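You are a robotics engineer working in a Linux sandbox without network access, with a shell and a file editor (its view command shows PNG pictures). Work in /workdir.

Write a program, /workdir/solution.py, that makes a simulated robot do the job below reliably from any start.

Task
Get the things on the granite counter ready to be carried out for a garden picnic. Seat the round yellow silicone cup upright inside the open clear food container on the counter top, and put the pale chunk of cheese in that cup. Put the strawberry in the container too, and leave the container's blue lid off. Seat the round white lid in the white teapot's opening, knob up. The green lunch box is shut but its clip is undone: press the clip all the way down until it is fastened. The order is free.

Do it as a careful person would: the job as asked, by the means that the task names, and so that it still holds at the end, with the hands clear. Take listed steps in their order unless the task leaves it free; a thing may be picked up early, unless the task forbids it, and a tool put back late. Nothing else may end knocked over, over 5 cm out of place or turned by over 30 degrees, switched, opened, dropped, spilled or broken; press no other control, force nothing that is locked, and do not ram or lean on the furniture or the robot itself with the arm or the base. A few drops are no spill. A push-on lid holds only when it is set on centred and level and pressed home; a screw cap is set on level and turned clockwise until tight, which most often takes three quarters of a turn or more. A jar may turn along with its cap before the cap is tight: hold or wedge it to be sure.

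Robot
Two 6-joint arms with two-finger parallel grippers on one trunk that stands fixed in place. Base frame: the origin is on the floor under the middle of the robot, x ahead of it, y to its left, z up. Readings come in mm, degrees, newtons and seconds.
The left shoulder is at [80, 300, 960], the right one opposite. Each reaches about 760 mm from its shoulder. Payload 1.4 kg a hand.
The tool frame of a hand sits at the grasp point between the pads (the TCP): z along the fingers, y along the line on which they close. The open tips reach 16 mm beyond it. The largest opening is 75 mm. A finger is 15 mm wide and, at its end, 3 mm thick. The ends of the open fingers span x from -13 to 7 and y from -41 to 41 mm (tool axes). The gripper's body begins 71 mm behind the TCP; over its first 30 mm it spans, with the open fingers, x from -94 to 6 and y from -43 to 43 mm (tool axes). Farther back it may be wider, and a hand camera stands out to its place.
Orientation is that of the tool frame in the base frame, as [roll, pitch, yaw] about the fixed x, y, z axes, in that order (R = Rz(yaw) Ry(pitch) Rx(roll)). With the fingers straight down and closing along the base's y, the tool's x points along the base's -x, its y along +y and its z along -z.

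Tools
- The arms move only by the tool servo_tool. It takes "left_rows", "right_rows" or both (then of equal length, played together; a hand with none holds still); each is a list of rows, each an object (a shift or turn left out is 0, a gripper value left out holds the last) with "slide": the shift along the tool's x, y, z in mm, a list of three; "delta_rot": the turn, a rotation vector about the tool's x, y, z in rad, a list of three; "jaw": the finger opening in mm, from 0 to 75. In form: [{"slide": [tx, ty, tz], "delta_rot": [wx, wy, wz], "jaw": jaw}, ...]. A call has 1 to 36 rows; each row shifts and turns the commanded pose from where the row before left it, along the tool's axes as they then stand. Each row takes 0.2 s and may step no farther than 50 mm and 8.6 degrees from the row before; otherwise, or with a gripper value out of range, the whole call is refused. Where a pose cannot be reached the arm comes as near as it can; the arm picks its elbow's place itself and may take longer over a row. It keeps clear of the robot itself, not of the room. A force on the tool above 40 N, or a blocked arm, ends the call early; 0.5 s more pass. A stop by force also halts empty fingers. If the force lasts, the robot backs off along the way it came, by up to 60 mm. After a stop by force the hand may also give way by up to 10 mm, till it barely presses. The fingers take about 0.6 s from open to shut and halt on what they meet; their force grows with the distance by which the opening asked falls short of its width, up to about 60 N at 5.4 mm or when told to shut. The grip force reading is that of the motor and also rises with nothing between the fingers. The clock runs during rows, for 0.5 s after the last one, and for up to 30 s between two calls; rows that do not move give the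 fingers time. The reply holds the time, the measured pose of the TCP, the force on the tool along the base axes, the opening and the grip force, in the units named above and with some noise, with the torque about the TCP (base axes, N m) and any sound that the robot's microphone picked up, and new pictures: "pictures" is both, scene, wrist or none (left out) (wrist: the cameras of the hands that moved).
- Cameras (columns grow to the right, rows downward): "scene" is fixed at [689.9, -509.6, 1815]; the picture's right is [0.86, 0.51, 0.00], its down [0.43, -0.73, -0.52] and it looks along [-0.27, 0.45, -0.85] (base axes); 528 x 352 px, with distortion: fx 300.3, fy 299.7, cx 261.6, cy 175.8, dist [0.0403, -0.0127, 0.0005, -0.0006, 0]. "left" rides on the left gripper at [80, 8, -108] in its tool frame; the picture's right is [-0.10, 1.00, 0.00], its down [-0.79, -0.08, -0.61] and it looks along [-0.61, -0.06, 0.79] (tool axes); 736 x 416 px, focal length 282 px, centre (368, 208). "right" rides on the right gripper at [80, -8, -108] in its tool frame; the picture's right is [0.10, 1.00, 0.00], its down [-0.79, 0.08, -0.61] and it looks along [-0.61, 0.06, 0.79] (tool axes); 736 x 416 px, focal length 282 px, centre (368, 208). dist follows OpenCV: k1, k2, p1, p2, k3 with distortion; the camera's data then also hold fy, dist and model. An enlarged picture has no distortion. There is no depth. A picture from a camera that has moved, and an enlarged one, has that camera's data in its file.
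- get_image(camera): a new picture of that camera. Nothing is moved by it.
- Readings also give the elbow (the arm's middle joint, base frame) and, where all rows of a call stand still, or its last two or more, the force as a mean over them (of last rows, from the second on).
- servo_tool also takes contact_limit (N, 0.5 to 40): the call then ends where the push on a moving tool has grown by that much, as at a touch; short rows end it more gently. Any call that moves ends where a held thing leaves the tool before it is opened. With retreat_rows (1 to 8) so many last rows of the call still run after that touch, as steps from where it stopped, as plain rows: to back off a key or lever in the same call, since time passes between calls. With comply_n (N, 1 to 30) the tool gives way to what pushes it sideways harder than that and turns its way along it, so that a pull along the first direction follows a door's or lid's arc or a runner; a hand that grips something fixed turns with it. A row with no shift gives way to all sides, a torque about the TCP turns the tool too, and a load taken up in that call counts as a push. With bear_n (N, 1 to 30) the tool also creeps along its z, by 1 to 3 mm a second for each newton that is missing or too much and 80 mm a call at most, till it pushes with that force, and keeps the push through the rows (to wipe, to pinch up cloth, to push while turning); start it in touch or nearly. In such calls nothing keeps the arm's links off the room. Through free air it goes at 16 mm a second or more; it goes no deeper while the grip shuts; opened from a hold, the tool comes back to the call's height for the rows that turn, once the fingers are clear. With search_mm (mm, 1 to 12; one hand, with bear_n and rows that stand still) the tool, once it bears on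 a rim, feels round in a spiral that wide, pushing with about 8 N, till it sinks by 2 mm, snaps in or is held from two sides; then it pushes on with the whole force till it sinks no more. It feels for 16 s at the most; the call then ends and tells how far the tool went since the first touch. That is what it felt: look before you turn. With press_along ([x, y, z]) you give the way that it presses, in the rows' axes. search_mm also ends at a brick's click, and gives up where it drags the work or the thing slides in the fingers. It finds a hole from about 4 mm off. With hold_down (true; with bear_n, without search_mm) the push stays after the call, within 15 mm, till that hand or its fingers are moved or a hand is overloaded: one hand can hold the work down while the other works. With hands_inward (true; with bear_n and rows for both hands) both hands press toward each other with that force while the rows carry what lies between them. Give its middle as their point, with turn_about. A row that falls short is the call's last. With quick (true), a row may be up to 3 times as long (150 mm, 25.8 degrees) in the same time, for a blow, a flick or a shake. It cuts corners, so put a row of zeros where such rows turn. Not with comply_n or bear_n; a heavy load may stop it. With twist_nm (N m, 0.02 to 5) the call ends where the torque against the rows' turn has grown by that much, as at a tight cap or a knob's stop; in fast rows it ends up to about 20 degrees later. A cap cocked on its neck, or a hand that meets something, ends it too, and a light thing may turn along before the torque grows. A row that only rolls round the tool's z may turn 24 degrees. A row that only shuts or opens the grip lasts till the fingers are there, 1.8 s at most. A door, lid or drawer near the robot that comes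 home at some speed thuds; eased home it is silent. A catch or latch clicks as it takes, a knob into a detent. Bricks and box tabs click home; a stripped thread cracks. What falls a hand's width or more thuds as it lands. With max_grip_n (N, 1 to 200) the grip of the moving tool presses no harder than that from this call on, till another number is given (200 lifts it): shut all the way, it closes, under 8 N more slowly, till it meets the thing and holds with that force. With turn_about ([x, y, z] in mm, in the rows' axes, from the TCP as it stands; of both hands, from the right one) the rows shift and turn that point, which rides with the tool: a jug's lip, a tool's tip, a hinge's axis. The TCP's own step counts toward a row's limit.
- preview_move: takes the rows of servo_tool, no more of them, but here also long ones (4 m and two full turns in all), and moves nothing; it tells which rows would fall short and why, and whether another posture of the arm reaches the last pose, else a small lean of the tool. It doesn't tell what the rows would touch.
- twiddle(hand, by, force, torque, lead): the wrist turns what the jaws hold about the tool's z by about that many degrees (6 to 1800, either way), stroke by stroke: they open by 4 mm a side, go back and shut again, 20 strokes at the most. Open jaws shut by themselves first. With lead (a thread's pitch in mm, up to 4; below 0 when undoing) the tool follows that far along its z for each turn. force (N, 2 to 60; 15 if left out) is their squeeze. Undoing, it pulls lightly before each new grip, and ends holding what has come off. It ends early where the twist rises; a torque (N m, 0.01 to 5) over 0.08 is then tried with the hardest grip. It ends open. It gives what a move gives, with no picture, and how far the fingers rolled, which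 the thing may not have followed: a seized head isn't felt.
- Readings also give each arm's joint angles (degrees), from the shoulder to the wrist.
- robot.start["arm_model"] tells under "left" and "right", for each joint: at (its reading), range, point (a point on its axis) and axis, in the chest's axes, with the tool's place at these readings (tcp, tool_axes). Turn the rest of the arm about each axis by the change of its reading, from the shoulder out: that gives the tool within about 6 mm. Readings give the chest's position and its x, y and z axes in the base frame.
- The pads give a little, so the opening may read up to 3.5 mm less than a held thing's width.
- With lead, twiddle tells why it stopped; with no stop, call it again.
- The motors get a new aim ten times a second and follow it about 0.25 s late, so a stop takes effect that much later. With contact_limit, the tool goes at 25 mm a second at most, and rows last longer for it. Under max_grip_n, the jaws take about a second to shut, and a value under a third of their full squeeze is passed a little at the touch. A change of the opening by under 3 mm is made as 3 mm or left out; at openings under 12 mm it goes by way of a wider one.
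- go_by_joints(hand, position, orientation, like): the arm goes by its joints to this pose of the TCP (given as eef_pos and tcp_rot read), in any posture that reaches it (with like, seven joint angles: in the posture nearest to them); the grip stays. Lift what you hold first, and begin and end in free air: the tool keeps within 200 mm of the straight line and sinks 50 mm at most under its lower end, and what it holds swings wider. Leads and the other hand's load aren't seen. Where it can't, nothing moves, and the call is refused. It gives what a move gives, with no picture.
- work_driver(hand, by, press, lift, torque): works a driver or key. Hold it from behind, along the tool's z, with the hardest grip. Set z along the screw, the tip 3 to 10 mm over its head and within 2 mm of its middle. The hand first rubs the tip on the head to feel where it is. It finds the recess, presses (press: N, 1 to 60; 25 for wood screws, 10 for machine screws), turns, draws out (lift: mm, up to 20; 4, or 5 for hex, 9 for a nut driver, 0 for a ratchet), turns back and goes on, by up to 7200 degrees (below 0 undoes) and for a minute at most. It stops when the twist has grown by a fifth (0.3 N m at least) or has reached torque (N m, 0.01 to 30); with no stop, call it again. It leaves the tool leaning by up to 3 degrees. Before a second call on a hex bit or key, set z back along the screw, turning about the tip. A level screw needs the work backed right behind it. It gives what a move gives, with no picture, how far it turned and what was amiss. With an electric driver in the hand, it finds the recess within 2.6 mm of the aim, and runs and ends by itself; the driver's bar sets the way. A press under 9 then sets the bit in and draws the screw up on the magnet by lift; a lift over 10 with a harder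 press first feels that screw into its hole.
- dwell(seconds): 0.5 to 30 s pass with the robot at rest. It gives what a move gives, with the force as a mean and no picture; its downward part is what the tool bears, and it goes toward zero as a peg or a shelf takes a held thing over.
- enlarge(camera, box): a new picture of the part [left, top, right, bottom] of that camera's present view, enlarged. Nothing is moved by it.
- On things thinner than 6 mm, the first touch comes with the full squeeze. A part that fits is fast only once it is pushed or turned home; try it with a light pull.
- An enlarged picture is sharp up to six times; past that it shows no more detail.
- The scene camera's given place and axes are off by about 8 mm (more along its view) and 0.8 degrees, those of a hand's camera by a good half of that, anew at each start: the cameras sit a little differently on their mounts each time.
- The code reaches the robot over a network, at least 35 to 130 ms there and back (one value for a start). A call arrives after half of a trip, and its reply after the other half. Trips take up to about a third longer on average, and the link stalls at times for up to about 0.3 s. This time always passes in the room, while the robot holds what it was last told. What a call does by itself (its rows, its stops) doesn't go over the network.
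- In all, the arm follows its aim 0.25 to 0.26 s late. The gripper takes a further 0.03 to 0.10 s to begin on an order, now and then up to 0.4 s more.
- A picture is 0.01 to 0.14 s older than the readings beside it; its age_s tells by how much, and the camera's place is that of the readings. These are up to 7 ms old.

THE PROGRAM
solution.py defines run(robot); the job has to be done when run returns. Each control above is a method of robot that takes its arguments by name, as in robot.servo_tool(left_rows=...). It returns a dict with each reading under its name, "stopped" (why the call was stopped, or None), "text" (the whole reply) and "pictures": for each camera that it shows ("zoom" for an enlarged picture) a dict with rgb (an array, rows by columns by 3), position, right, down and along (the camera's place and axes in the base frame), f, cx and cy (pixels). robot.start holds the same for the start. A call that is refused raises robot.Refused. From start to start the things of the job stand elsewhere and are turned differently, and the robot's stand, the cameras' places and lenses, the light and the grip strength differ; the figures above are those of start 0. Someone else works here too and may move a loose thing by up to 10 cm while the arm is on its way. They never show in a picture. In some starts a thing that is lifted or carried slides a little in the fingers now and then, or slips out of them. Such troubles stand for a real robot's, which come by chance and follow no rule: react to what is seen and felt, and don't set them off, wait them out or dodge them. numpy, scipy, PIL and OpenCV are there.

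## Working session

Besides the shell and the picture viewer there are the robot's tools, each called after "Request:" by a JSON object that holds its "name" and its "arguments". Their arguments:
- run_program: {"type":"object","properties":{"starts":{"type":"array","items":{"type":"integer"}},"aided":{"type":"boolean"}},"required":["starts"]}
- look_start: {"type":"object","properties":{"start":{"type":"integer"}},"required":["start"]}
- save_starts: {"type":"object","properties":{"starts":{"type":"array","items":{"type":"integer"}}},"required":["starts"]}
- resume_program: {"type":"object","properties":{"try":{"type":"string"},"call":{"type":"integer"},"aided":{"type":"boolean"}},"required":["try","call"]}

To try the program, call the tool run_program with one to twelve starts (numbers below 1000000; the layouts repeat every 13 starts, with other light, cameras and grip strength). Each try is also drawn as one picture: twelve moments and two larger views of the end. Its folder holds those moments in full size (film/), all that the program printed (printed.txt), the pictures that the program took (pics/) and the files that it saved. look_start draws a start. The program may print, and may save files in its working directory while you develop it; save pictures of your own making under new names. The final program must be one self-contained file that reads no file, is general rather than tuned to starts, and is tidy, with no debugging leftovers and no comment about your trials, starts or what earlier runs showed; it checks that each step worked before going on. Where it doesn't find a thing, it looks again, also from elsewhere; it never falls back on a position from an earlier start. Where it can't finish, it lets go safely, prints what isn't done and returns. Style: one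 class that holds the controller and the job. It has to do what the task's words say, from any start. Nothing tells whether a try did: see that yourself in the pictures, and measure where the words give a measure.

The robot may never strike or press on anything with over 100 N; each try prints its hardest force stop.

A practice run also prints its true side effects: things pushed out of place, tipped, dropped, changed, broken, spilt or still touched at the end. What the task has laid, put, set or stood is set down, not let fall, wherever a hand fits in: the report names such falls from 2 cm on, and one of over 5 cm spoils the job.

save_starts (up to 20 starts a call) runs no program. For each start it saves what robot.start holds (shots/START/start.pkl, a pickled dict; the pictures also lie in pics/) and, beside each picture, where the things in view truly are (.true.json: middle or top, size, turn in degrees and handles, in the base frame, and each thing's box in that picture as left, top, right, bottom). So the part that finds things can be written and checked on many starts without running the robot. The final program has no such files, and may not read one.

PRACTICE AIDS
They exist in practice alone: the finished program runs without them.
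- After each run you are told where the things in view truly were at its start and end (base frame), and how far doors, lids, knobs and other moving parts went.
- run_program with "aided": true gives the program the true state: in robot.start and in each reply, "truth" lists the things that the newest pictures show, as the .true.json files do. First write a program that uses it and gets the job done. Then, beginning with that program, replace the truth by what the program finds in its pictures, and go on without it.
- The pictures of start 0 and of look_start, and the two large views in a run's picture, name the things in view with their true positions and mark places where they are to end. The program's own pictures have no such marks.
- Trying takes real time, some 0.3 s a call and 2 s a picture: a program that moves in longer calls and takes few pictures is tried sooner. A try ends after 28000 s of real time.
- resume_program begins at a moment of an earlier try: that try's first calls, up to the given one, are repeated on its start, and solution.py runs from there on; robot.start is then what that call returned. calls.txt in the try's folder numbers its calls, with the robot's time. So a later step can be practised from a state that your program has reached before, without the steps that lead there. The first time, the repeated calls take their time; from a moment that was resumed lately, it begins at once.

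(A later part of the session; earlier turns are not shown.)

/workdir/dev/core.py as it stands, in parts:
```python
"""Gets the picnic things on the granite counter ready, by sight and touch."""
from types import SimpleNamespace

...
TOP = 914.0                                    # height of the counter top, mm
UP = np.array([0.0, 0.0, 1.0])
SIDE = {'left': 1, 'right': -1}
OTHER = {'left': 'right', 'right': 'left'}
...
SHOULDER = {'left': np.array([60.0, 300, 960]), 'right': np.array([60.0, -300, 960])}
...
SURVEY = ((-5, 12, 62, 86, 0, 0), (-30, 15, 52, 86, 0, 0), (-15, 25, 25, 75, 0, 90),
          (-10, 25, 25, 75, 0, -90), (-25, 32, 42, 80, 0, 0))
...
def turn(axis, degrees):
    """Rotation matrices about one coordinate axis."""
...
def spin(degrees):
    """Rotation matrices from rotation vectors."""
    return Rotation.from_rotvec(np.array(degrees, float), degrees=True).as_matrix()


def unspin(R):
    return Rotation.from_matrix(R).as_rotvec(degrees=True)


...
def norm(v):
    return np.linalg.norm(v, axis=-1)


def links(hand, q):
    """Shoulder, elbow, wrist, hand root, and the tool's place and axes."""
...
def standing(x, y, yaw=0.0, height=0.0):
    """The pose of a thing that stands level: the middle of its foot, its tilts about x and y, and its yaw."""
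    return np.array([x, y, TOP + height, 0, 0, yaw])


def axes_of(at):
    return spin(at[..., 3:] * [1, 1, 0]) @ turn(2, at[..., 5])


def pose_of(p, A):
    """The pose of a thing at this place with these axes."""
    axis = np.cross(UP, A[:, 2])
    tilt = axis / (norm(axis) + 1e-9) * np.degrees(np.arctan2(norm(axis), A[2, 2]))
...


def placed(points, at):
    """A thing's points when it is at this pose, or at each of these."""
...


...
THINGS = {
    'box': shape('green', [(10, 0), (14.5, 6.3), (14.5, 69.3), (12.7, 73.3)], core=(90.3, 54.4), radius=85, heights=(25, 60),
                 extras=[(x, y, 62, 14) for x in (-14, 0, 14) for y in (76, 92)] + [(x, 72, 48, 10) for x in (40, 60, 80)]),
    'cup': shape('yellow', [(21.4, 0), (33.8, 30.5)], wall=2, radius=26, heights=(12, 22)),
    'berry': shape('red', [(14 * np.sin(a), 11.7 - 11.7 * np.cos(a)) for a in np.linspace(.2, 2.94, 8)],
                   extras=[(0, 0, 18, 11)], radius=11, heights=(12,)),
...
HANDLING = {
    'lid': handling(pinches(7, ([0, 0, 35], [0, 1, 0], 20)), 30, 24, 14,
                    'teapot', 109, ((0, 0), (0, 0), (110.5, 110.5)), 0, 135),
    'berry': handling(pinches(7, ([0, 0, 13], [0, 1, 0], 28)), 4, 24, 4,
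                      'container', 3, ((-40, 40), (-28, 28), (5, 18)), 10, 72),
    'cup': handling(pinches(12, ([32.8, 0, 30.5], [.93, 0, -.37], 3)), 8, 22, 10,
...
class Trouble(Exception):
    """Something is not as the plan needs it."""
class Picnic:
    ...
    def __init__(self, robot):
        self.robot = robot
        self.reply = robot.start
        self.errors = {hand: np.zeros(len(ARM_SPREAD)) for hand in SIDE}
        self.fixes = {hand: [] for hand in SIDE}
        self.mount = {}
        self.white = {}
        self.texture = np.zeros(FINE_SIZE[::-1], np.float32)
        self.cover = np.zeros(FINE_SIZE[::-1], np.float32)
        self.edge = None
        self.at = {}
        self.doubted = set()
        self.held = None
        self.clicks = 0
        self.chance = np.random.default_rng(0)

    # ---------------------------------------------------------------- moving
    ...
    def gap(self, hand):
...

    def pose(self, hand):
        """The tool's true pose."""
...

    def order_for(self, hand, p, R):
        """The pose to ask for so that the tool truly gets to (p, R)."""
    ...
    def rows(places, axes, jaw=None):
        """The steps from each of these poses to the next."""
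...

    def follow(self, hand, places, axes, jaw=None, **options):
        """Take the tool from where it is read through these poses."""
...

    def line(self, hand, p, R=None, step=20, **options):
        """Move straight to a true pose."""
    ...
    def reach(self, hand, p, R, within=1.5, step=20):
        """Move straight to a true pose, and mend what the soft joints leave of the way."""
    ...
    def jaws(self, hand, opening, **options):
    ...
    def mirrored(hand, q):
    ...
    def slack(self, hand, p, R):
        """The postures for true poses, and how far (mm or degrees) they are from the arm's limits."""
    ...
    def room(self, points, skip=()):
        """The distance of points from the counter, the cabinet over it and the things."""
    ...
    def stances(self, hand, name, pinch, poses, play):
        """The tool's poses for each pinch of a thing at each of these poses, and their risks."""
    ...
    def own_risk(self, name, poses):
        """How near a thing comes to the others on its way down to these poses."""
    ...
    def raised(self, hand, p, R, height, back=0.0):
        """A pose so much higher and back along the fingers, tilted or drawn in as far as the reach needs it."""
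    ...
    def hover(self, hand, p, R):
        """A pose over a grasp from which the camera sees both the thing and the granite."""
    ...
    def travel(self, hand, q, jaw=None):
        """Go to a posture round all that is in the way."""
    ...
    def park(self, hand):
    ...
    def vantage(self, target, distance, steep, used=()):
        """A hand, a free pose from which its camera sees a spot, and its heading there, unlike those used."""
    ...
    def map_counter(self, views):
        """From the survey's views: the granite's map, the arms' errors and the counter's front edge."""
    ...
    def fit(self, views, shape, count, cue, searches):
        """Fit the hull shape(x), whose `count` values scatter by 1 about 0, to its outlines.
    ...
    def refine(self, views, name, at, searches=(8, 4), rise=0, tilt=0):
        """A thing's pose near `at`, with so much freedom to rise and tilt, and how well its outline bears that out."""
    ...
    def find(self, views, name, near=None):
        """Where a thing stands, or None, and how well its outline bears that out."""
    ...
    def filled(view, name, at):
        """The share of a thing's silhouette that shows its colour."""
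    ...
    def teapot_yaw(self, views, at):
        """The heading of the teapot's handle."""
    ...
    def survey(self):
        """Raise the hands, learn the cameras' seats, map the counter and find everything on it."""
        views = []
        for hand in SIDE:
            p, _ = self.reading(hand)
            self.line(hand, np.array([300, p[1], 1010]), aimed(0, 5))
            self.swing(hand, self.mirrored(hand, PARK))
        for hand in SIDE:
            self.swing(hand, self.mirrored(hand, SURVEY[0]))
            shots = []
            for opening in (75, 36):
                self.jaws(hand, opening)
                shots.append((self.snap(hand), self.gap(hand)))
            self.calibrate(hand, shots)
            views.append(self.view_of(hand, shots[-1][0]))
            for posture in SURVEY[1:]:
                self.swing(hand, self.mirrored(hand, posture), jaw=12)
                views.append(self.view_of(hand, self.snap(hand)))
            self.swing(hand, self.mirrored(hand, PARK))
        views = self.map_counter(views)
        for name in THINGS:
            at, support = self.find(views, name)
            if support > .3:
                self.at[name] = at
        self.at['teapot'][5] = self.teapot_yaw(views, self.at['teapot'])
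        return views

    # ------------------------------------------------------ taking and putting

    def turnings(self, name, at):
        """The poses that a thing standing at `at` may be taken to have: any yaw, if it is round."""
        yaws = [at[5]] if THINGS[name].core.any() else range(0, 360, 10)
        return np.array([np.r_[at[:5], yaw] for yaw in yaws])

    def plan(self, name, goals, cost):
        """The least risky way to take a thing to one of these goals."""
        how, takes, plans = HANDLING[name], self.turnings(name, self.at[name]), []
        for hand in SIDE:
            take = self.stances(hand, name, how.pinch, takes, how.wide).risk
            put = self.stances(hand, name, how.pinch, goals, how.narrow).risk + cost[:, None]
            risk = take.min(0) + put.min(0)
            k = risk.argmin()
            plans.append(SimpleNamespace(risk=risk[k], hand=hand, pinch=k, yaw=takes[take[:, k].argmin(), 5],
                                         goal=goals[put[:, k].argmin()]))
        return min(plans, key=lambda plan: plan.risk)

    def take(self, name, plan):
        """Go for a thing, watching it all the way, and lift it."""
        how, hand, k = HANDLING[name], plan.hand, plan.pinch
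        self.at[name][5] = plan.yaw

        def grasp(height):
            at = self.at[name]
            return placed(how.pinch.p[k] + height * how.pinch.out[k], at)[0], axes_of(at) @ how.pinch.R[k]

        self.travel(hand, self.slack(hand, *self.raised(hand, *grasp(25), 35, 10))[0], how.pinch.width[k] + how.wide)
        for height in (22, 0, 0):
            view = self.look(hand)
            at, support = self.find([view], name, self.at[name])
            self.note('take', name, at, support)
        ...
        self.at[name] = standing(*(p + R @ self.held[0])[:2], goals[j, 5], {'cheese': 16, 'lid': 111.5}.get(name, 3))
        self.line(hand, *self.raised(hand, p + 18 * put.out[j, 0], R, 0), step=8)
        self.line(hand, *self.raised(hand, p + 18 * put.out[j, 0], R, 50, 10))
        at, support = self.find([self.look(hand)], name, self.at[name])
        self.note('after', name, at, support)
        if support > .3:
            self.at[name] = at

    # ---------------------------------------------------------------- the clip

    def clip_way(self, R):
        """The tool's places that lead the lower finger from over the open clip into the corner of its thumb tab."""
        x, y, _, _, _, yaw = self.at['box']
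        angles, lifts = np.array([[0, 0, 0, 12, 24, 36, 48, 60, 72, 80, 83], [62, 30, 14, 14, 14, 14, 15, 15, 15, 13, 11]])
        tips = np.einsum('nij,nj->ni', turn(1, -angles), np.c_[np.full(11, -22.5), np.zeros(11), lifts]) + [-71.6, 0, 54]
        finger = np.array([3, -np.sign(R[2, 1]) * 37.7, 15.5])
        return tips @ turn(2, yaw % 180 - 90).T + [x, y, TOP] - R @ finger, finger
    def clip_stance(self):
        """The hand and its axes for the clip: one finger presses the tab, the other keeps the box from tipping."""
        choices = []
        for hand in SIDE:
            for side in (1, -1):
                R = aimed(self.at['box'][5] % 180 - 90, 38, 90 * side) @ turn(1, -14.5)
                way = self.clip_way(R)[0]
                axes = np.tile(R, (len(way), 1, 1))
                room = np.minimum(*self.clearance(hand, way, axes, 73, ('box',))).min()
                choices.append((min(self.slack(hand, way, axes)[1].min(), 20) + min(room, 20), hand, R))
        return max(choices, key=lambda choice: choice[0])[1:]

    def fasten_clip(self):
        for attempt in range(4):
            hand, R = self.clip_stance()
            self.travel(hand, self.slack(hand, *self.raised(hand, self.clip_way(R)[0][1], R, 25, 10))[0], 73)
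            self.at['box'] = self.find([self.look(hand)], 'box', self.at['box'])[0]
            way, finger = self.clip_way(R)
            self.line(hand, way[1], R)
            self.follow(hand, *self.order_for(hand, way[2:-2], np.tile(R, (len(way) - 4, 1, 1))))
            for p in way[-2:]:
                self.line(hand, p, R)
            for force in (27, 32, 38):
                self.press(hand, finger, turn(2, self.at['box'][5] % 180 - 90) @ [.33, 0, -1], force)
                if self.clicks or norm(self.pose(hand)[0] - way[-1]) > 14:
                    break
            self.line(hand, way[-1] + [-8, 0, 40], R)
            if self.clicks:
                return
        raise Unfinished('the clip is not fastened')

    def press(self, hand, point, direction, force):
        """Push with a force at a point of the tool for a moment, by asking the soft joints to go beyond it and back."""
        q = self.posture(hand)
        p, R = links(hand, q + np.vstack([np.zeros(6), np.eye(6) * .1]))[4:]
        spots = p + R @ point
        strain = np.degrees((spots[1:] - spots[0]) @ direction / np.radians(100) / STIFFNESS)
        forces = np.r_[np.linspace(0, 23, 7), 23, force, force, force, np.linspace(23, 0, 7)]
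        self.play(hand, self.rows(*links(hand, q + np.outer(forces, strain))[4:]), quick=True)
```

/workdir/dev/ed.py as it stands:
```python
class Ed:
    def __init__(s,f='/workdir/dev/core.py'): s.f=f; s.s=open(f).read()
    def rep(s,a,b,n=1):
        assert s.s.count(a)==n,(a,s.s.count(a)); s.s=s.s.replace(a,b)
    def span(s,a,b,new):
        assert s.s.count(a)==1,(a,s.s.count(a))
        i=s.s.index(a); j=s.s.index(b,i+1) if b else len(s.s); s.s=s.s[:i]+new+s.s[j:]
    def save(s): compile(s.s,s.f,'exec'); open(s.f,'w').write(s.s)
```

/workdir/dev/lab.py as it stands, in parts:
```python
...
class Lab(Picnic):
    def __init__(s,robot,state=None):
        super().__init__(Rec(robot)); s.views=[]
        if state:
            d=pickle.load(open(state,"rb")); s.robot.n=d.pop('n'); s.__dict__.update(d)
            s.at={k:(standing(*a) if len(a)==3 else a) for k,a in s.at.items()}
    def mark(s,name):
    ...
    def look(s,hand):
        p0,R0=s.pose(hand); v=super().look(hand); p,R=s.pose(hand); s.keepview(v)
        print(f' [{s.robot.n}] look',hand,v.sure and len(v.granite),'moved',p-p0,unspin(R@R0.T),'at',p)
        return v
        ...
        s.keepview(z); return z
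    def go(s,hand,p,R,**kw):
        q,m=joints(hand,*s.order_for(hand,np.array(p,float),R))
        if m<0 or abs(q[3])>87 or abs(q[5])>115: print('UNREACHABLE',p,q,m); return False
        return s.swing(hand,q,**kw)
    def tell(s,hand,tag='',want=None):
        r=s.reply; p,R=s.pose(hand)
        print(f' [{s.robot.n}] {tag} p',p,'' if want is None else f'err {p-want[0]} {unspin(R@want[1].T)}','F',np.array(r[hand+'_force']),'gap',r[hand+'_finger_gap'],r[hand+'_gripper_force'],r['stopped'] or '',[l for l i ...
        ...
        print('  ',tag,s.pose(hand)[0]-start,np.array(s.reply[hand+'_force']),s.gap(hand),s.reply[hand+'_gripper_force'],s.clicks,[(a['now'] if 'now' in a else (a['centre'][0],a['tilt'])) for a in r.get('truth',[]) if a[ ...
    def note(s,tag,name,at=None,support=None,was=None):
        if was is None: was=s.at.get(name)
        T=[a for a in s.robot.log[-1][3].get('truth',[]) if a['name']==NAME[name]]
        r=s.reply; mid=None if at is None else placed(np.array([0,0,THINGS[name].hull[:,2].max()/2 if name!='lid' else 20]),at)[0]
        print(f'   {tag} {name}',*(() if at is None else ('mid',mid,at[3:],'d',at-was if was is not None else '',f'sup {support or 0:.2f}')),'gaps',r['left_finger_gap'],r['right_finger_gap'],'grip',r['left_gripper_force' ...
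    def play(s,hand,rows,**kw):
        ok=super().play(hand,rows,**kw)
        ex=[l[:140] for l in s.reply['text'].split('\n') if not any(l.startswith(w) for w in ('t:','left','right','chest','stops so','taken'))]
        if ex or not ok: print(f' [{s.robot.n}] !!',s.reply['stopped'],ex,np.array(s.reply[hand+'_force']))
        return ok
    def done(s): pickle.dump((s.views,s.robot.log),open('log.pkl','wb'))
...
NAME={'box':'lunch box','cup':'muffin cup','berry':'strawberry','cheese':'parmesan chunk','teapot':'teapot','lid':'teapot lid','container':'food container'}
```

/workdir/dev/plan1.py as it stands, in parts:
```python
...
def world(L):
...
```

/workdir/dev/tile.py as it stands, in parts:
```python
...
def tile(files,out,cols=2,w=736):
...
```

```bash
cd /workdir/dev; python3 - <<'EOF'
from ed import Ed
e=Ed()
e.span('''        views = self.map_counter(views)
        for name in THINGS:''','    # ---------------------------------------------------------------- the clip','''        views = self.map_counter(views)
        for name in THINGS:
            at, support = self.find(views, name)
            if support > .3:
                self.note(name, at, views)

    def within(self, name, host):
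        """Whether a thing's middle is over the hollow of another."""
        if name == host or name not in self.at or host not in self.at:
            return False
        thing, at = THINGS[host], self.at[host]
        offset = abs((self.at[name][:2] - at[:2]) @ turn(2, at[5])[:2, :2]) - thing.core
        return norm(offset.clip(0)) < {'container': 18, 'cup': 12, 'teapot': 55}[host]

    def note(self, name, at, views=()):
        """Take down where a thing is now; what is in the container has gone along with it."""
        if name == 'container':
            for other in [other for other in ('berry', 'cup', 'cheese') if self.within(other, name)]:
                spun = (at[5] - self.at[name][5] + 90) % 180 - 90
                self.at[other][:3] = at[:3] + turn(2, spun) @ (self.at[other][:3] - self.at[name][:3])
                self.at[other][5] += spun
        if name == 'teapot' and views and (name not in self.at or norm(at[:2] - self.at[name][:2]) > 8):
            at[5] = self.teapot_yaw(views, at)
        self.at[name] = at
        self.doubted.discard(name)

    def views_of(self, target, distance, steep):
        """More and more views of a spot, each from another side."""
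        views, used = [], []
        for _ in range(3):
            hand, p, R, heading = self.vantage(target, distance, steep, used)
            self.go(hand, p, R)
            views.append(self.look(hand))
            used.append(heading)
            yield views

    def locate(self, name):
        """Find a thing anew: near where it was, from more and more sides, then all over the counter."""
        if name in self.at:
            near = standing(*self.at[name][[0, 1, 5]])
            for views in self.views_of(near[:3] + 25 * UP, 260, 55):
                at, support = self.find(views, name, near)
                self.debug('locate', name, at, support)
                if support > .5:
                    return self.note(name, at, views)
            del self.at[name]
        views = []
        for hand in SIDE:
            self.park(OTHER[hand])
            for posture in SURVEY:
                self.travel(hand, self.mirrored(hand, posture))
                views.append(self.look(hand))
        at, support = self.find(views, name)
        if support < .3:
            raise Trouble(f'the {name} was not found')
        self.note(name, at, views)

    # ------------------------------------------------------ taking and putting

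    def turnings(self, name, at, step=10):
        """The poses that a thing at `at` may be taken to have: any yaw, if it is round."""
        yaws = [at[5]] if THINGS[name].core.any() else range(0, 360, step)
        return np.array([np.r_[at[:5], yaw] for yaw in yaws])

    def goals(self, name, count):
        """Poses at which a thing may be let go where the job wants it, and what speaks against each."""
        how = HANDLING[name]
        u = self.chance.uniform(-1, 1, (count, 6))
        local = np.mean(how.spots, 1) + np.ptp(how.spots, axis=1) * u[:, :3] / 2
        if name == 'berry':
            local[:, 0] = np.sign(local[:, 0]) * 16 + .6 * local[:, 0]
        poses = np.c_[placed(local, self.at[how.host]), u[:, 3:] * [how.lean, how.lean, 180]]
        cost = (local[:, 2] - how.spots[2][0]) / 10 + (u[:, 3:5] ** 2).sum(1) * how.lean / 15
        if how.host == 'container':
            cost += self.own_risk(name, poses)
        if name == 'berry':
            cost += self.crowding(poses)
        return poses, cost

    def crowding(self, berries):
        """How hard the berry, at each of these poses, makes it to get the cup in beside it."""
        if 'cup' not in self.at or self.within('cup', 'container'):
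            return 0
        how = HANDLING['cup']
        cups, cost = self.goals('cup', 500)
        cost += np.min([self.stances(hand, 'cup', how.pinch, cups, how.narrow).risk.min(1) for hand in SIDE], 0).clip(0, 20)
        return (cost - cost.min() + 3 * np.exp((41 - norm(berries[:, None, :2] - cups[:, :2])) / 3)).min(1)

    def free_spots(self, name, yaws=(-180, 180), count=150):
        """Poses on the front part of the counter at which there is room for a thing."""
        low = [self.edge + THINGS[name].radius + 22, -400, TOP + 2, 0, 0, yaws[0]]
        poses = self.chance.uniform(low, [self.edge + 200, 400, TOP + 2, 0, 0, yaws[1]], (count, 6))
        return poses[self.room(placed(THINGS[name].rough, poses), (name, 'counter')).min(1) > 25]

    def plan(self, name, goals, cost, sliding=False):
        """The least risky hand and pinch to take a thing to one of these goals."""
        how, takes, plans = HANDLING[name], self.turnings(name, self.at[name]), []
        stages = [takes[0] + (goals - takes[0]) * part for part in (.25, .5, .75)] if sliding else []
        for hand in SIDE:
            take = self.stances(hand, name, how.pinch, takes, how.wide).risk
            put = self.stances(hand, name, how.pinch, goals, how.narrow).risk + np.reshape(cost, (-1, 1))
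            for poses in stages:
                put += self.stances(hand, name, how.pinch, poses, 0).risk / 2 + self.own_risk(name, poses)[:, None]
            risk = take.min(0) + put.min(0)
            k = risk.argmin()
            plans.append(SimpleNamespace(risk=risk[k], hand=hand, pinch=k, yaw=takes[take[:, k].argmin(), 5],
                                         goal=goals[put[:, k].argmin()]))
        return min(plans, key=lambda plan: plan.risk)

    def relay(self, name, goals, cost):
        """The risk of taking a thing to its goal in two legs, and the spot on the counter between them."""
        how, spots = HANDLING[name], self.free_spots(name)
        poses = np.vstack([self.turnings(name, spot, 20) for spot in spots])
        first, second = [], []
        for hand in SIDE:
            take = self.stances(hand, name, how.pinch, self.turnings(name, self.at[name]), how.wide).risk.min(0)
            put = (self.stances(hand, name, how.pinch, goals, how.narrow).risk + cost[:, None]).min(0)
            there = self.stances(hand, name, how.pinch, poses, how.wide).risk.reshape(len(spots), -1, len(put)).min(1)
            first.append((take + there).min(1))
            second.append((there + put).min(1))
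        risk = np.min(first, 0) + np.min(second, 0) + norm(spots[:, :2] - self.at[name][:2]) / 400
        return risk.min(), spots[risk.argmin()]

    def grip(self, name, plan):
        """Go for a thing, watching it all the way, and shut the fingers on it."""
        how, hand, k = HANDLING[name], plan.hand, plan.pinch
        at = np.r_[self.at[name][:5], plan.yaw]
        width = how.pinch.width[k]

        def grasp(height):
            return placed(how.pinch.p[k] + height * how.pinch.out[k], at)[0], axes_of(at) @ how.pinch.R[k]

        self.go(hand, *self.hover(hand, *grasp(15)), width + how.wide)
        for height, within in ((22, 3), (0, 1.5), (0, 2.5)):
            view = self.look(hand)
            seen, support = self.find([view], name, at)
            self.debug('take', name, seen, support, at, view)
            if support > .4 and norm(seen[:2] - at[:2]) < 12:
                at = seen
            elif support > .4 or self.filled(view, name, at) < .3:
                if support > .4 and view.sure:
                    self.note(name, seen)
                raise Trouble(f'the {name} is not where it was')
            self.reach(hand, *self.raised(hand, *grasp(height), 0) if height else grasp(0), within, 12)
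        p, R = self.pose(hand)
        self.jaws(hand, 0, max_grip_n=how.squeeze)
        place = (at[:3] - p) @ R
        place[1] = -how.pinch.p[k] @ how.pinch.R[k][:, 1]
        self.held = SimpleNamespace(name=name, hand=hand, place=place, axes=R.T @ axes_of(at), width=width,
                                    out=how.pinch.out[k] @ how.pinch.R[k])
        self.debug('shut', name)
        if not self.feels_held():
            self.held = None
            self.jaws(hand, width + how.wide)
            raise Trouble(f'the fingers missed the {name}')

    def feels_held(self):
        return max(self.held.width - 10, .6) < self.gap(self.held.hand) < self.held.width + 10

    def held_at(self):
        p, R = self.pose(self.held.hand)
        return pose_of(p + R @ self.held.place, R @ self.held.axes)

    def take(self, name, plan):
        """Grip a thing and lift it."""
        self.grip(name, plan)
        hand, at = plan.hand, self.at.pop(name)
        p, R = self.pose(hand)
        self.line(hand, *self.raised(hand, p, R, 18), step=8)
        self.line(hand, *self.raised(hand, p, R, 62 if 0 < at[2] - TOP < 30 else 32))
        self.check_hold(self.look(hand))

    def check_hold(self, view):
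        """Make sure that the thing is still in the fingers, and see whether it has slid or turned in them."""
        held, thing = self.held, THINGS[self.held.name]
        if not self.feels_held():
            raise Trouble(f'the {held.name} slipped out of the fingers')
        p, R = self.pose(held.hand)
        ways = np.array([[2.4, 0, 1.8, 0, 0, 0, 0], [0, 0, 0, 0, 4, 0, 0], [0, 0, 0, 0, 0, 0, .1], [-1.2, 0, 1.6, 0, 0, 0, 0],
                         [0, 1, 0, 0, 0, 0, 0], [0, 0, 0, 2, 0, 0, 0], [0, 0, 0, 0, 0, 2, 0]])
        ways = ways[{'berry': [0], 'cheese': [0, 1], 'cup': [0, 1, 2], 'lid': [0, 1, 3, 4, 5, 6]}[held.name]]

        def hold(x):
            S, pads = spin(x @ ways[:, 3:6]), np.array([0, 0, 8])
            return pads + S @ (held.place - pads) + x @ ways[:, :3], S @ held.axes

        def hull(x):
            place, axes = hold(x)
            return (thing.hull @ axes.T + place) * [1, 1 - x @ ways[:, 6], 1] @ R.T + p

        x, support, _ = self.fit([view], hull, len(ways), thing.cue, (10, 4))
        was = self.held_at()
        print('   hold', np.round(x @ ways, 2))
        if support > .4:
            held.place, held.axes = hold(x)
        self.debug('in hand', held.name, self.held_at(), support, was, view)

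    def put(self, goals, cost, host=None):
        """Set the held thing down at the best of these goals; tells False if their host has moved meanwhile."""
        held, hand, how = self.held, self.held.hand, HANDLING[self.held.name]
        pinch = SimpleNamespace(p=-(held.place @ held.axes)[None], R=held.axes.T[None], out=(held.out @ held.axes)[None],
                                width=np.array([self.gap(hand)]))
        risk = self.stances(hand, held.name, pinch, goals, how.narrow).risk[:, 0] + cost
        if risk.min() > 25:
            raise Trouble(f'there is no room to set the {held.name} down')
        goal = goals[risk.argmin()].copy()
        anchor = 'container' if host and self.within(host, 'container') else host
        base = self.at.get(anchor)
        over = self.at[host][2] + how.over - goal[2] if host else 30
        print('   put risk', risk.min(), host and (goal[:3] - base[:3]) @ axes_of(base))

        def stance(height):
            R = axes_of(goal) @ held.axes.T
            return self.raised(hand, goal[:3] - R @ held.place, R, height) if height else (goal[:3] - R @ held.place, R)

        self.go(hand, *stance(over + 5))
        for height, lower, within in ((over, .45 * over, 2), (0, 0, 1.2)):
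            view = self.look(hand)
            self.check_hold(view)
            if anchor:
                seen, support = self.find([view], anchor, base)
                self.debug('host', anchor, seen, support, base, view)
                if support > .4:
                    goal[:3], moved, base = goal[:3] + seen[:3] - base[:3], abs(seen - base), seen
                    if view.sure:
                        self.note(anchor, seen, [view])
                    if norm(moved[:2]) > 15 or moved[5] > 6:
                        return False
                elif height and self.filled(view, anchor, base) < .3:
                    raise Trouble(f'the {anchor} is not where it was')
            if height:
                self.reach(hand, *stance(height), 4)
            self.reach(hand, *stance(lower), within, 10)
        self.look(hand); self.debug('down', held.name, self.held_at(), 0, goal)
        self.release(self.at[host][2] + how.rest - TOP if host else 0)
        return True

    def release(self, height):
        """Open the fingers and draw them off the thing, which then rests at this height."""
        held, hand, at = self.held, self.held.hand, self.held_at()
        p, R = self.pose(hand)
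        self.held = None
        self.note(held.name, standing(*at[[0, 1, 5]], height))
        self.play(hand, [{'jaw': min(self.gap(hand) + HANDLING[held.name].narrow, 75)}, {}, {}, {}])
        p = p + 22 * R @ held.out
        self.line(hand, *self.raised(hand, p, R, 0), step=8)
        self.line(hand, *self.raised(hand, p, R, 35, 10))

    def slide_container(self, goals, cost):
        """Pinch the container's wall and lead it, barely off the counter, to the best of these goals."""
        plan = self.plan('container', goals, cost, sliding=True)
        print('slide', plan)
        if plan.risk > 25:
            raise Trouble('there is no room to move the container')
        self.grip('container', plan)
        R = axes_of(plan.goal) @ self.held.axes.T
        self.reach(plan.hand, plan.goal[:3] - R @ self.held.place, R, 2.5, 7)
        self.release(0)
        self.locate('container')

    def recover(self):
        """After trouble: set down what is still in the fingers, and get the hands up."""
        for _ in range(2):
            try:
                if self.held and self.held.name == 'container':
                    self.release(0)
                elif self.held and self.feels_held():
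                    spots = self.free_spots(self.held.name, count=6000)
                    self.put(spots, norm(spots[:, :2] - self.held_at()[:2]) / 100)
                elif self.held:
                    self.at[self.held.name], self.held = standing(*self.held_at()[[0, 1, 5]]), None
                for hand in SIDE:
                    p, R = self.pose(hand)
                    if p[2] < TOP + 80:
                        self.line(hand, *self.raised(hand, p, R, TOP + 90 - p[2]), step=12)
                return
            except (Trouble, self.robot.Refused):
                pass
        if self.held:
            self.release(0)

    # ------------------------------------------------------------ the loose things

    def arrived(self, name):
        """Look whether a thing is as the job wants it."""
        how = HANDLING[name]
        if name == 'lid':
            return self.lid_seated()
        for views in self.views_of(self.at[how.host][:3] + 25 * UP, 190, 62):
            at, support = self.refine(views, 'container', self.at['container'])
            self.debug('check', 'container', at, support)
            if support > .5:
                self.note('container', at)
            if name == 'cheese':
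                at = np.r_[self.at['cup'][:3] + how.rest * UP, 0, 0, self.at[name][5]]
                self.debug('check', name, at, 0, None, views[-1])
                if self.filled(views[-1], name, at) > .45:
                    self.note(name, at)
                    return True
                continue
            at, support = self.find(views, name, standing(*self.at[name][[0, 1, 5]], how.rest))
            self.debug('check', name, at, support, None, views[-1])
            if name == 'cup' and at is not None:
                free, better = self.refine(views, name, at, rise=8, tilt=8)
                self.debug('check free', name, free, better)
                if norm(free[3:5]) > 10 and better > support + .1:
                    at, support = free, better
            if support > .6 - .08 * len(views):
                self.note(name, at)
                return self.within(name, 'container') and not at[3:5].any()
        return False

    def lid_seated(self):
        """Look from the side whether the lid lies level and deep in the teapot's opening."""
        rest = HANDLING['lid'].rest * UP
        for views in self.views_of(self.at['teapot'][:3] + rest + 10 * UP, 200, 20):
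            pot, pot_support = self.find(views[-1:], 'teapot', self.at['teapot'])
            seat = np.r_[pot[:3] + rest, 0, 0, 0]
            at, support = self.refine(views[-1:], 'lid', seat, rise=5, tilt=5)
            self.debug('check', 'teapot', pot, pot_support)
            self.debug('check', 'lid', at, support, seat, views[-1])
            if min(support, pot_support) > .35:
                self.note('lid', at + self.at['teapot'] - pot)
                return at[2] - seat[2] < 2.5 and norm(at[3:5]) < 4
        return False

    def draw_container_near(self):
        """Where the container stands too far off to reach into, slide it nearer."""
        at = self.at['container'].copy()

        def span(poses):
            return np.min([norm(poses[..., :2] - shoulder[:2]) for shoulder in SHOULDER.values()], 0)

        if span(at) > 640:
            spots = self.free_spots('container', (at[5] - 25, at[5] + 25), 600)
            self.home = at if self.home is None else self.home
            self.slide_container(spots, ((span(spots) - 500).clip(0) / 40) ** 2 + norm(spots[:, :2] - at[:2]) / 60)

    def return_container(self):
        """Slide the container back, if it was drawn near."""
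        if self.home is None:
            return
        if 'container' in self.doubted:
            self.locate('container')

        def astray():
            off = (self.at['container'] - self.home)[[0, 1, 5]]
            return norm(off[:2]) > 35 or abs((off[2] + 90) % 180 - 90) > 20

        if astray():
            u = self.chance.uniform(-1, 1, (100, 6)) * [15, 15, 0, 0, 0, 10]
            self.home[5] += 180 * round((self.at['container'][5] - self.home[5]) / 180)
            self.slide_container(self.home + u + [0, 0, 2, 0, 0, 0], norm(u) / 20)
        if astray():
            raise Trouble('the container did not follow')

    def bring(self, name):
        """One go at getting a thing to where the job wants it."""
        host = HANDLING[name].host
        if host in self.doubted or host not in self.at:
            self.locate(host)
        if name in self.doubted and name in self.at and norm(self.at[name][:2] - self.at[host][:2]) < 110 and self.arrived(name):
            return
        if name in self.doubted or name not in self.at:
            self.locate(name)
        if host == 'container' or self.within(host, 'container'):
            self.draw_container_near()
        goals = self.goals(name, 600)
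        plan = self.plan(name, *goals)
        print(name, plan)
        if plan.risk > 5:
            risk, spot = self.relay(name, *goals)
            print('relay', risk, spot)
            if risk + 2 < plan.risk:
                self.take(name, self.plan(name, self.turnings(name, spot), 0))
                self.put(self.turnings(name, spot), 0)
                plan = self.plan(name, *goals)
                print(name, plan)
        if plan.risk > 30:
            raise Trouble(f'the {name} cannot be reached')
        self.take(name, plan)
        if not any(self.put(*self.goals(name, 6000), host) for _ in range(3)):
            raise Trouble(f'the {host} keeps moving')
        if not self.arrived(name):
            raise Trouble(f'the {name} did not stay where it was put')

''')
e.rep("        self.held = None\n        self.clicks = 0\n","        self.held = None\n        self.home = None\n        self.clicks = 0\n")
e.span('    def fasten_clip(self):','    def press(self','''    def fasten_clip(self):
        """One go at the clip: lead its tab down, then press harder and harder till it clicks."""
        if 'box' in self.doubted or 'box' not in self.at:
            self.locate('box')
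        hand, R = self.clip_stance()
        self.go(hand, *self.raised(hand, self.clip_way(R)[0][1], R, 25, 10), 73)
        at, support = self.find([self.look(hand)], 'box', self.at['box'])
        self.debug('clip', 'box', at, support)
        if support < .4 or norm(at[:2] - self.at['box'][:2]) > 15:
            raise Trouble('the box is not where it was')
        self.note('box', at)
        way, finger = self.clip_way(R)
        self.line(hand, way[1], R)
        self.follow(hand, *self.order_for(hand, way[2:-2], np.tile(R, (len(way) - 4, 1, 1))))
        for p in way[-2:]:
            self.line(hand, p, R)
        for force in (27, 32, 38):
            if not self.clicks and norm(self.pose(hand)[0] - way[-1]) < 14:
                self.press(hand, finger, turn(2, at[5] % 180 - 90) @ [.33, 0, -1], force)
                print('   press', force, self.pose(hand)[0] - way[-1], self.clicks)
        self.line(hand, way[-1] + [-8, 0, 40], R)
        if not self.clicks:
            raise Trouble('it did not click')

''')
e.rep('''        self.play(hand, self.rows(*links(hand, q + np.outer(forces, strain))[4:]), quick=True)
''','''        with suppress(Trouble):
            self.play(hand, self.rows(*links(hand, q + np.outer(forces, strain))[4:]), quick=True)

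    # ----------------------------------------------------------------- the job

    def insist(self, things, step, goes):
        """Try a step till it works; gives what was wrong the last time if it never does."""
        for _ in range(goes):
            try:
                return step()
            except (Trouble, self.robot.Refused) as trouble:
                reason = str(trouble)
            print('TROUBLE', reason)
            self.recover()
            self.doubted.update(things)
        return reason

    def do_job(self, steps='lid berry cup cheese back clip'):
        undone = {}
        for name in ('lid', 'berry', 'cup', 'cheese'):
            if name in steps:
                undone[name] = self.insist((name, HANDLING[name].host), lambda: self.bring(name), 6)
                self.mark(name)
        undone['back'] = self.insist(('container',), self.return_container, 3)
        if 'clip' in steps:
            self.clicks = 0
            undone['clip'] = self.insist(('box',), self.fasten_clip, 4)
        for hand in SIDE:
            self.park(hand)
        print('RESULT', undone)
''')
e.rep("from types import","from contextlib import suppress\nfrom types import")
e.rep('''                choices.append((min(self.slack(hand, way, axes)[1].min(), 20) + min(room, 20), hand, R))''','''                q, slack = self.slack(hand, way, axes)
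                choices.append((min(slack.min(), 20) + min(room, 20) - abs(q[0, 5] - self.posture(hand)[5]) / 50, hand, R))''')
e.save()
e=Ed('/workdir/dev/lab.py')
e.span("    def note(s,","    def play(s",'''    def debug(s,tag,name,at=None,support=None,was=None,view=None):
        if was is None: was=s.at.get(name)
        T=[a for a in s.robot.log[-1][3].get('truth',[]) if a['name']==NAME[name]]
        r=s.reply; mid=None if at is None else placed(np.array([0,0,THINGS[name].hull[:,2].max()/2 if name!='lid' else 20]),at)[0]
        print(f'   {tag} {name}',*(() if at is None else (mid,at[3:],'d',(at-was)[:3] if was is not None else '',f'sup {support or 0:.2f}')),*(() if view is None or at is None else (f'fill {s.filled(view,name,at):.2f}',)),*(('gap',s.gap(s.held.hand),r[s.held.hand+'_gripper_force']) if s.held else ()),*(('TRUE',np.array(T[0]['centre']),T[0]['yaw'],T[0]['tilt']) if T else ()))
''')
e.span("    def go(s,","    def tell(s","")
e.rep("s.at={k:(standing(*a) if len(a)==3 else a) for k,a in s.at.items()}","s.at={k:(standing(*a) if len(a)==3 else a) for k,a in s.at.items()}; s.__dict__.pop('load',0); s.__dict__.pop('base',0)")
e.rep('''ok=super().play(hand,rows,**kw)
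''','''try: ok=super().play(hand,rows,**kw)
        except Trouble: print(f' [{s.robot.n}] !!',s.reply['stopped'],np.array(s.reply[hand+'_force'])); raise
''')
e.rep('''print(f' [{s.robot.n}] look',hand,v.sure and len(v.granite),'moved',p-p0,unspin(R@R0.T),'at',p)''','''print(f' [{s.robot.n}] look',hand,v.sure and len(v.granite),'moved',p-p0,'at',p,'tilt',int(np.degrees(np.arccos(-R[2,2]))))''')
e.save()
EOF
cat > ../solution.py <<'EOF'
import sys
sys.path.insert(0,'/workdir/dev')
from lab import *
def run(robot):
    c=Lab(robot)
    try:
        c.survey(); c.mark('surveyed'); print({k:a[[0,1,5]] for k,a in c.at.items()})
        c.do_job()
    except BaseException:
        import traceback; traceback.print_exc(file=sys.stdout); raise
    finally: c.done()
EOF
cat > plan2.py <<'EOF'
from plan1 import *
for L in map(int,sys.argv[1:]):
    c=world(L); c.reply={h+k:v for h in SIDE for k,v in (('_eef_pos',[370,410*SIDE[h],1060]),('_tcp_rot',[180,0,180]),('_finger_gap',20))}
    for name in ('lid','berry','cup'):
        t=time.time(); g=c.goals(name,600); p=c.plan(name,*g); t1=time.time(); r=c.relay(name,*g) if p.risk>5 else ''
        print(L,name,round(p.risk,1),p.hand,r,f'{t1-t:.1f}+{time.time()-t1:.1f}s'); c.at[name]=standing(*p.goal[:2],0,HANDLING[name].rest)
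    for tg,d,s in ((c.at['container'][:3]+25*UP,190,62),(c.at['teapot'][:3]+120*UP,200,20)):
        h,p,R,hd=c.vantage(tg,d,s); cam=p+R@c.mount[h][0]; print('  vant',h,hd,norm(tg-cam).round(),np.degrees(np.arcsin((cam-tg)[2]/norm(tg-cam))).round(),*c.slack(h,p,R))
EOF
python3 plan2.py 1 3 9
```

```text
1 lid 1.9 right  0.5+0.0s
1 berry 6.5 right (np.float64(6.544250907329065), array([449.1,  73.9, 916. ,   0. ,   0. , 140.6])) 1.5+4.2s
1 cup 5.7 left (np.float64(3.544969339079943), array([519.4,  55.3, 916. ,   0. ,   0. , -15.7])) 1.0+3.1s
  vant right 45 238.0 57.0 [ 33.4  35.5  56.3  57.6  13.6 -84.7] 29.033072527539275
  vant right 30 200.0 20.0 [  2.1  39.6  48.1  36.   -9.2 -58.8] 17.00209918677041
3 lid 1.2 right  0.7+0.0s
3 berry 9.5 left (np.float64(9.560867926901212), array([466.8, 146.7, 916. ,   0. ,   0. , -59.5])) 1.0+5.9s
3 cup 3.4 left  0.9+0.0s
  vant left -45 238.0 57.0 [-24.1  38.2  52.1  57.5  -8.8  92.8] 22.56963358408518
  vant right 15 200.0 20.0 [ 12.1  30.4  57.1  39.8   7.5 -30.3] 30.35114224910467
9 lid 3.5 right  0.5+0.0s
9 berry 3.6 right  1.9+0.0s
9 cup 2.7 left  1.2+0.0s
  vant right 60 238.0 62.0 [ 36.6  31.3  60.5  60.2   9.1 -95.9] 20.098899977492394
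  vant right 30 200.0 20.0 [  4.6  43.   50.   25.9  -4.9 -71. ] 19.520524949631294
```

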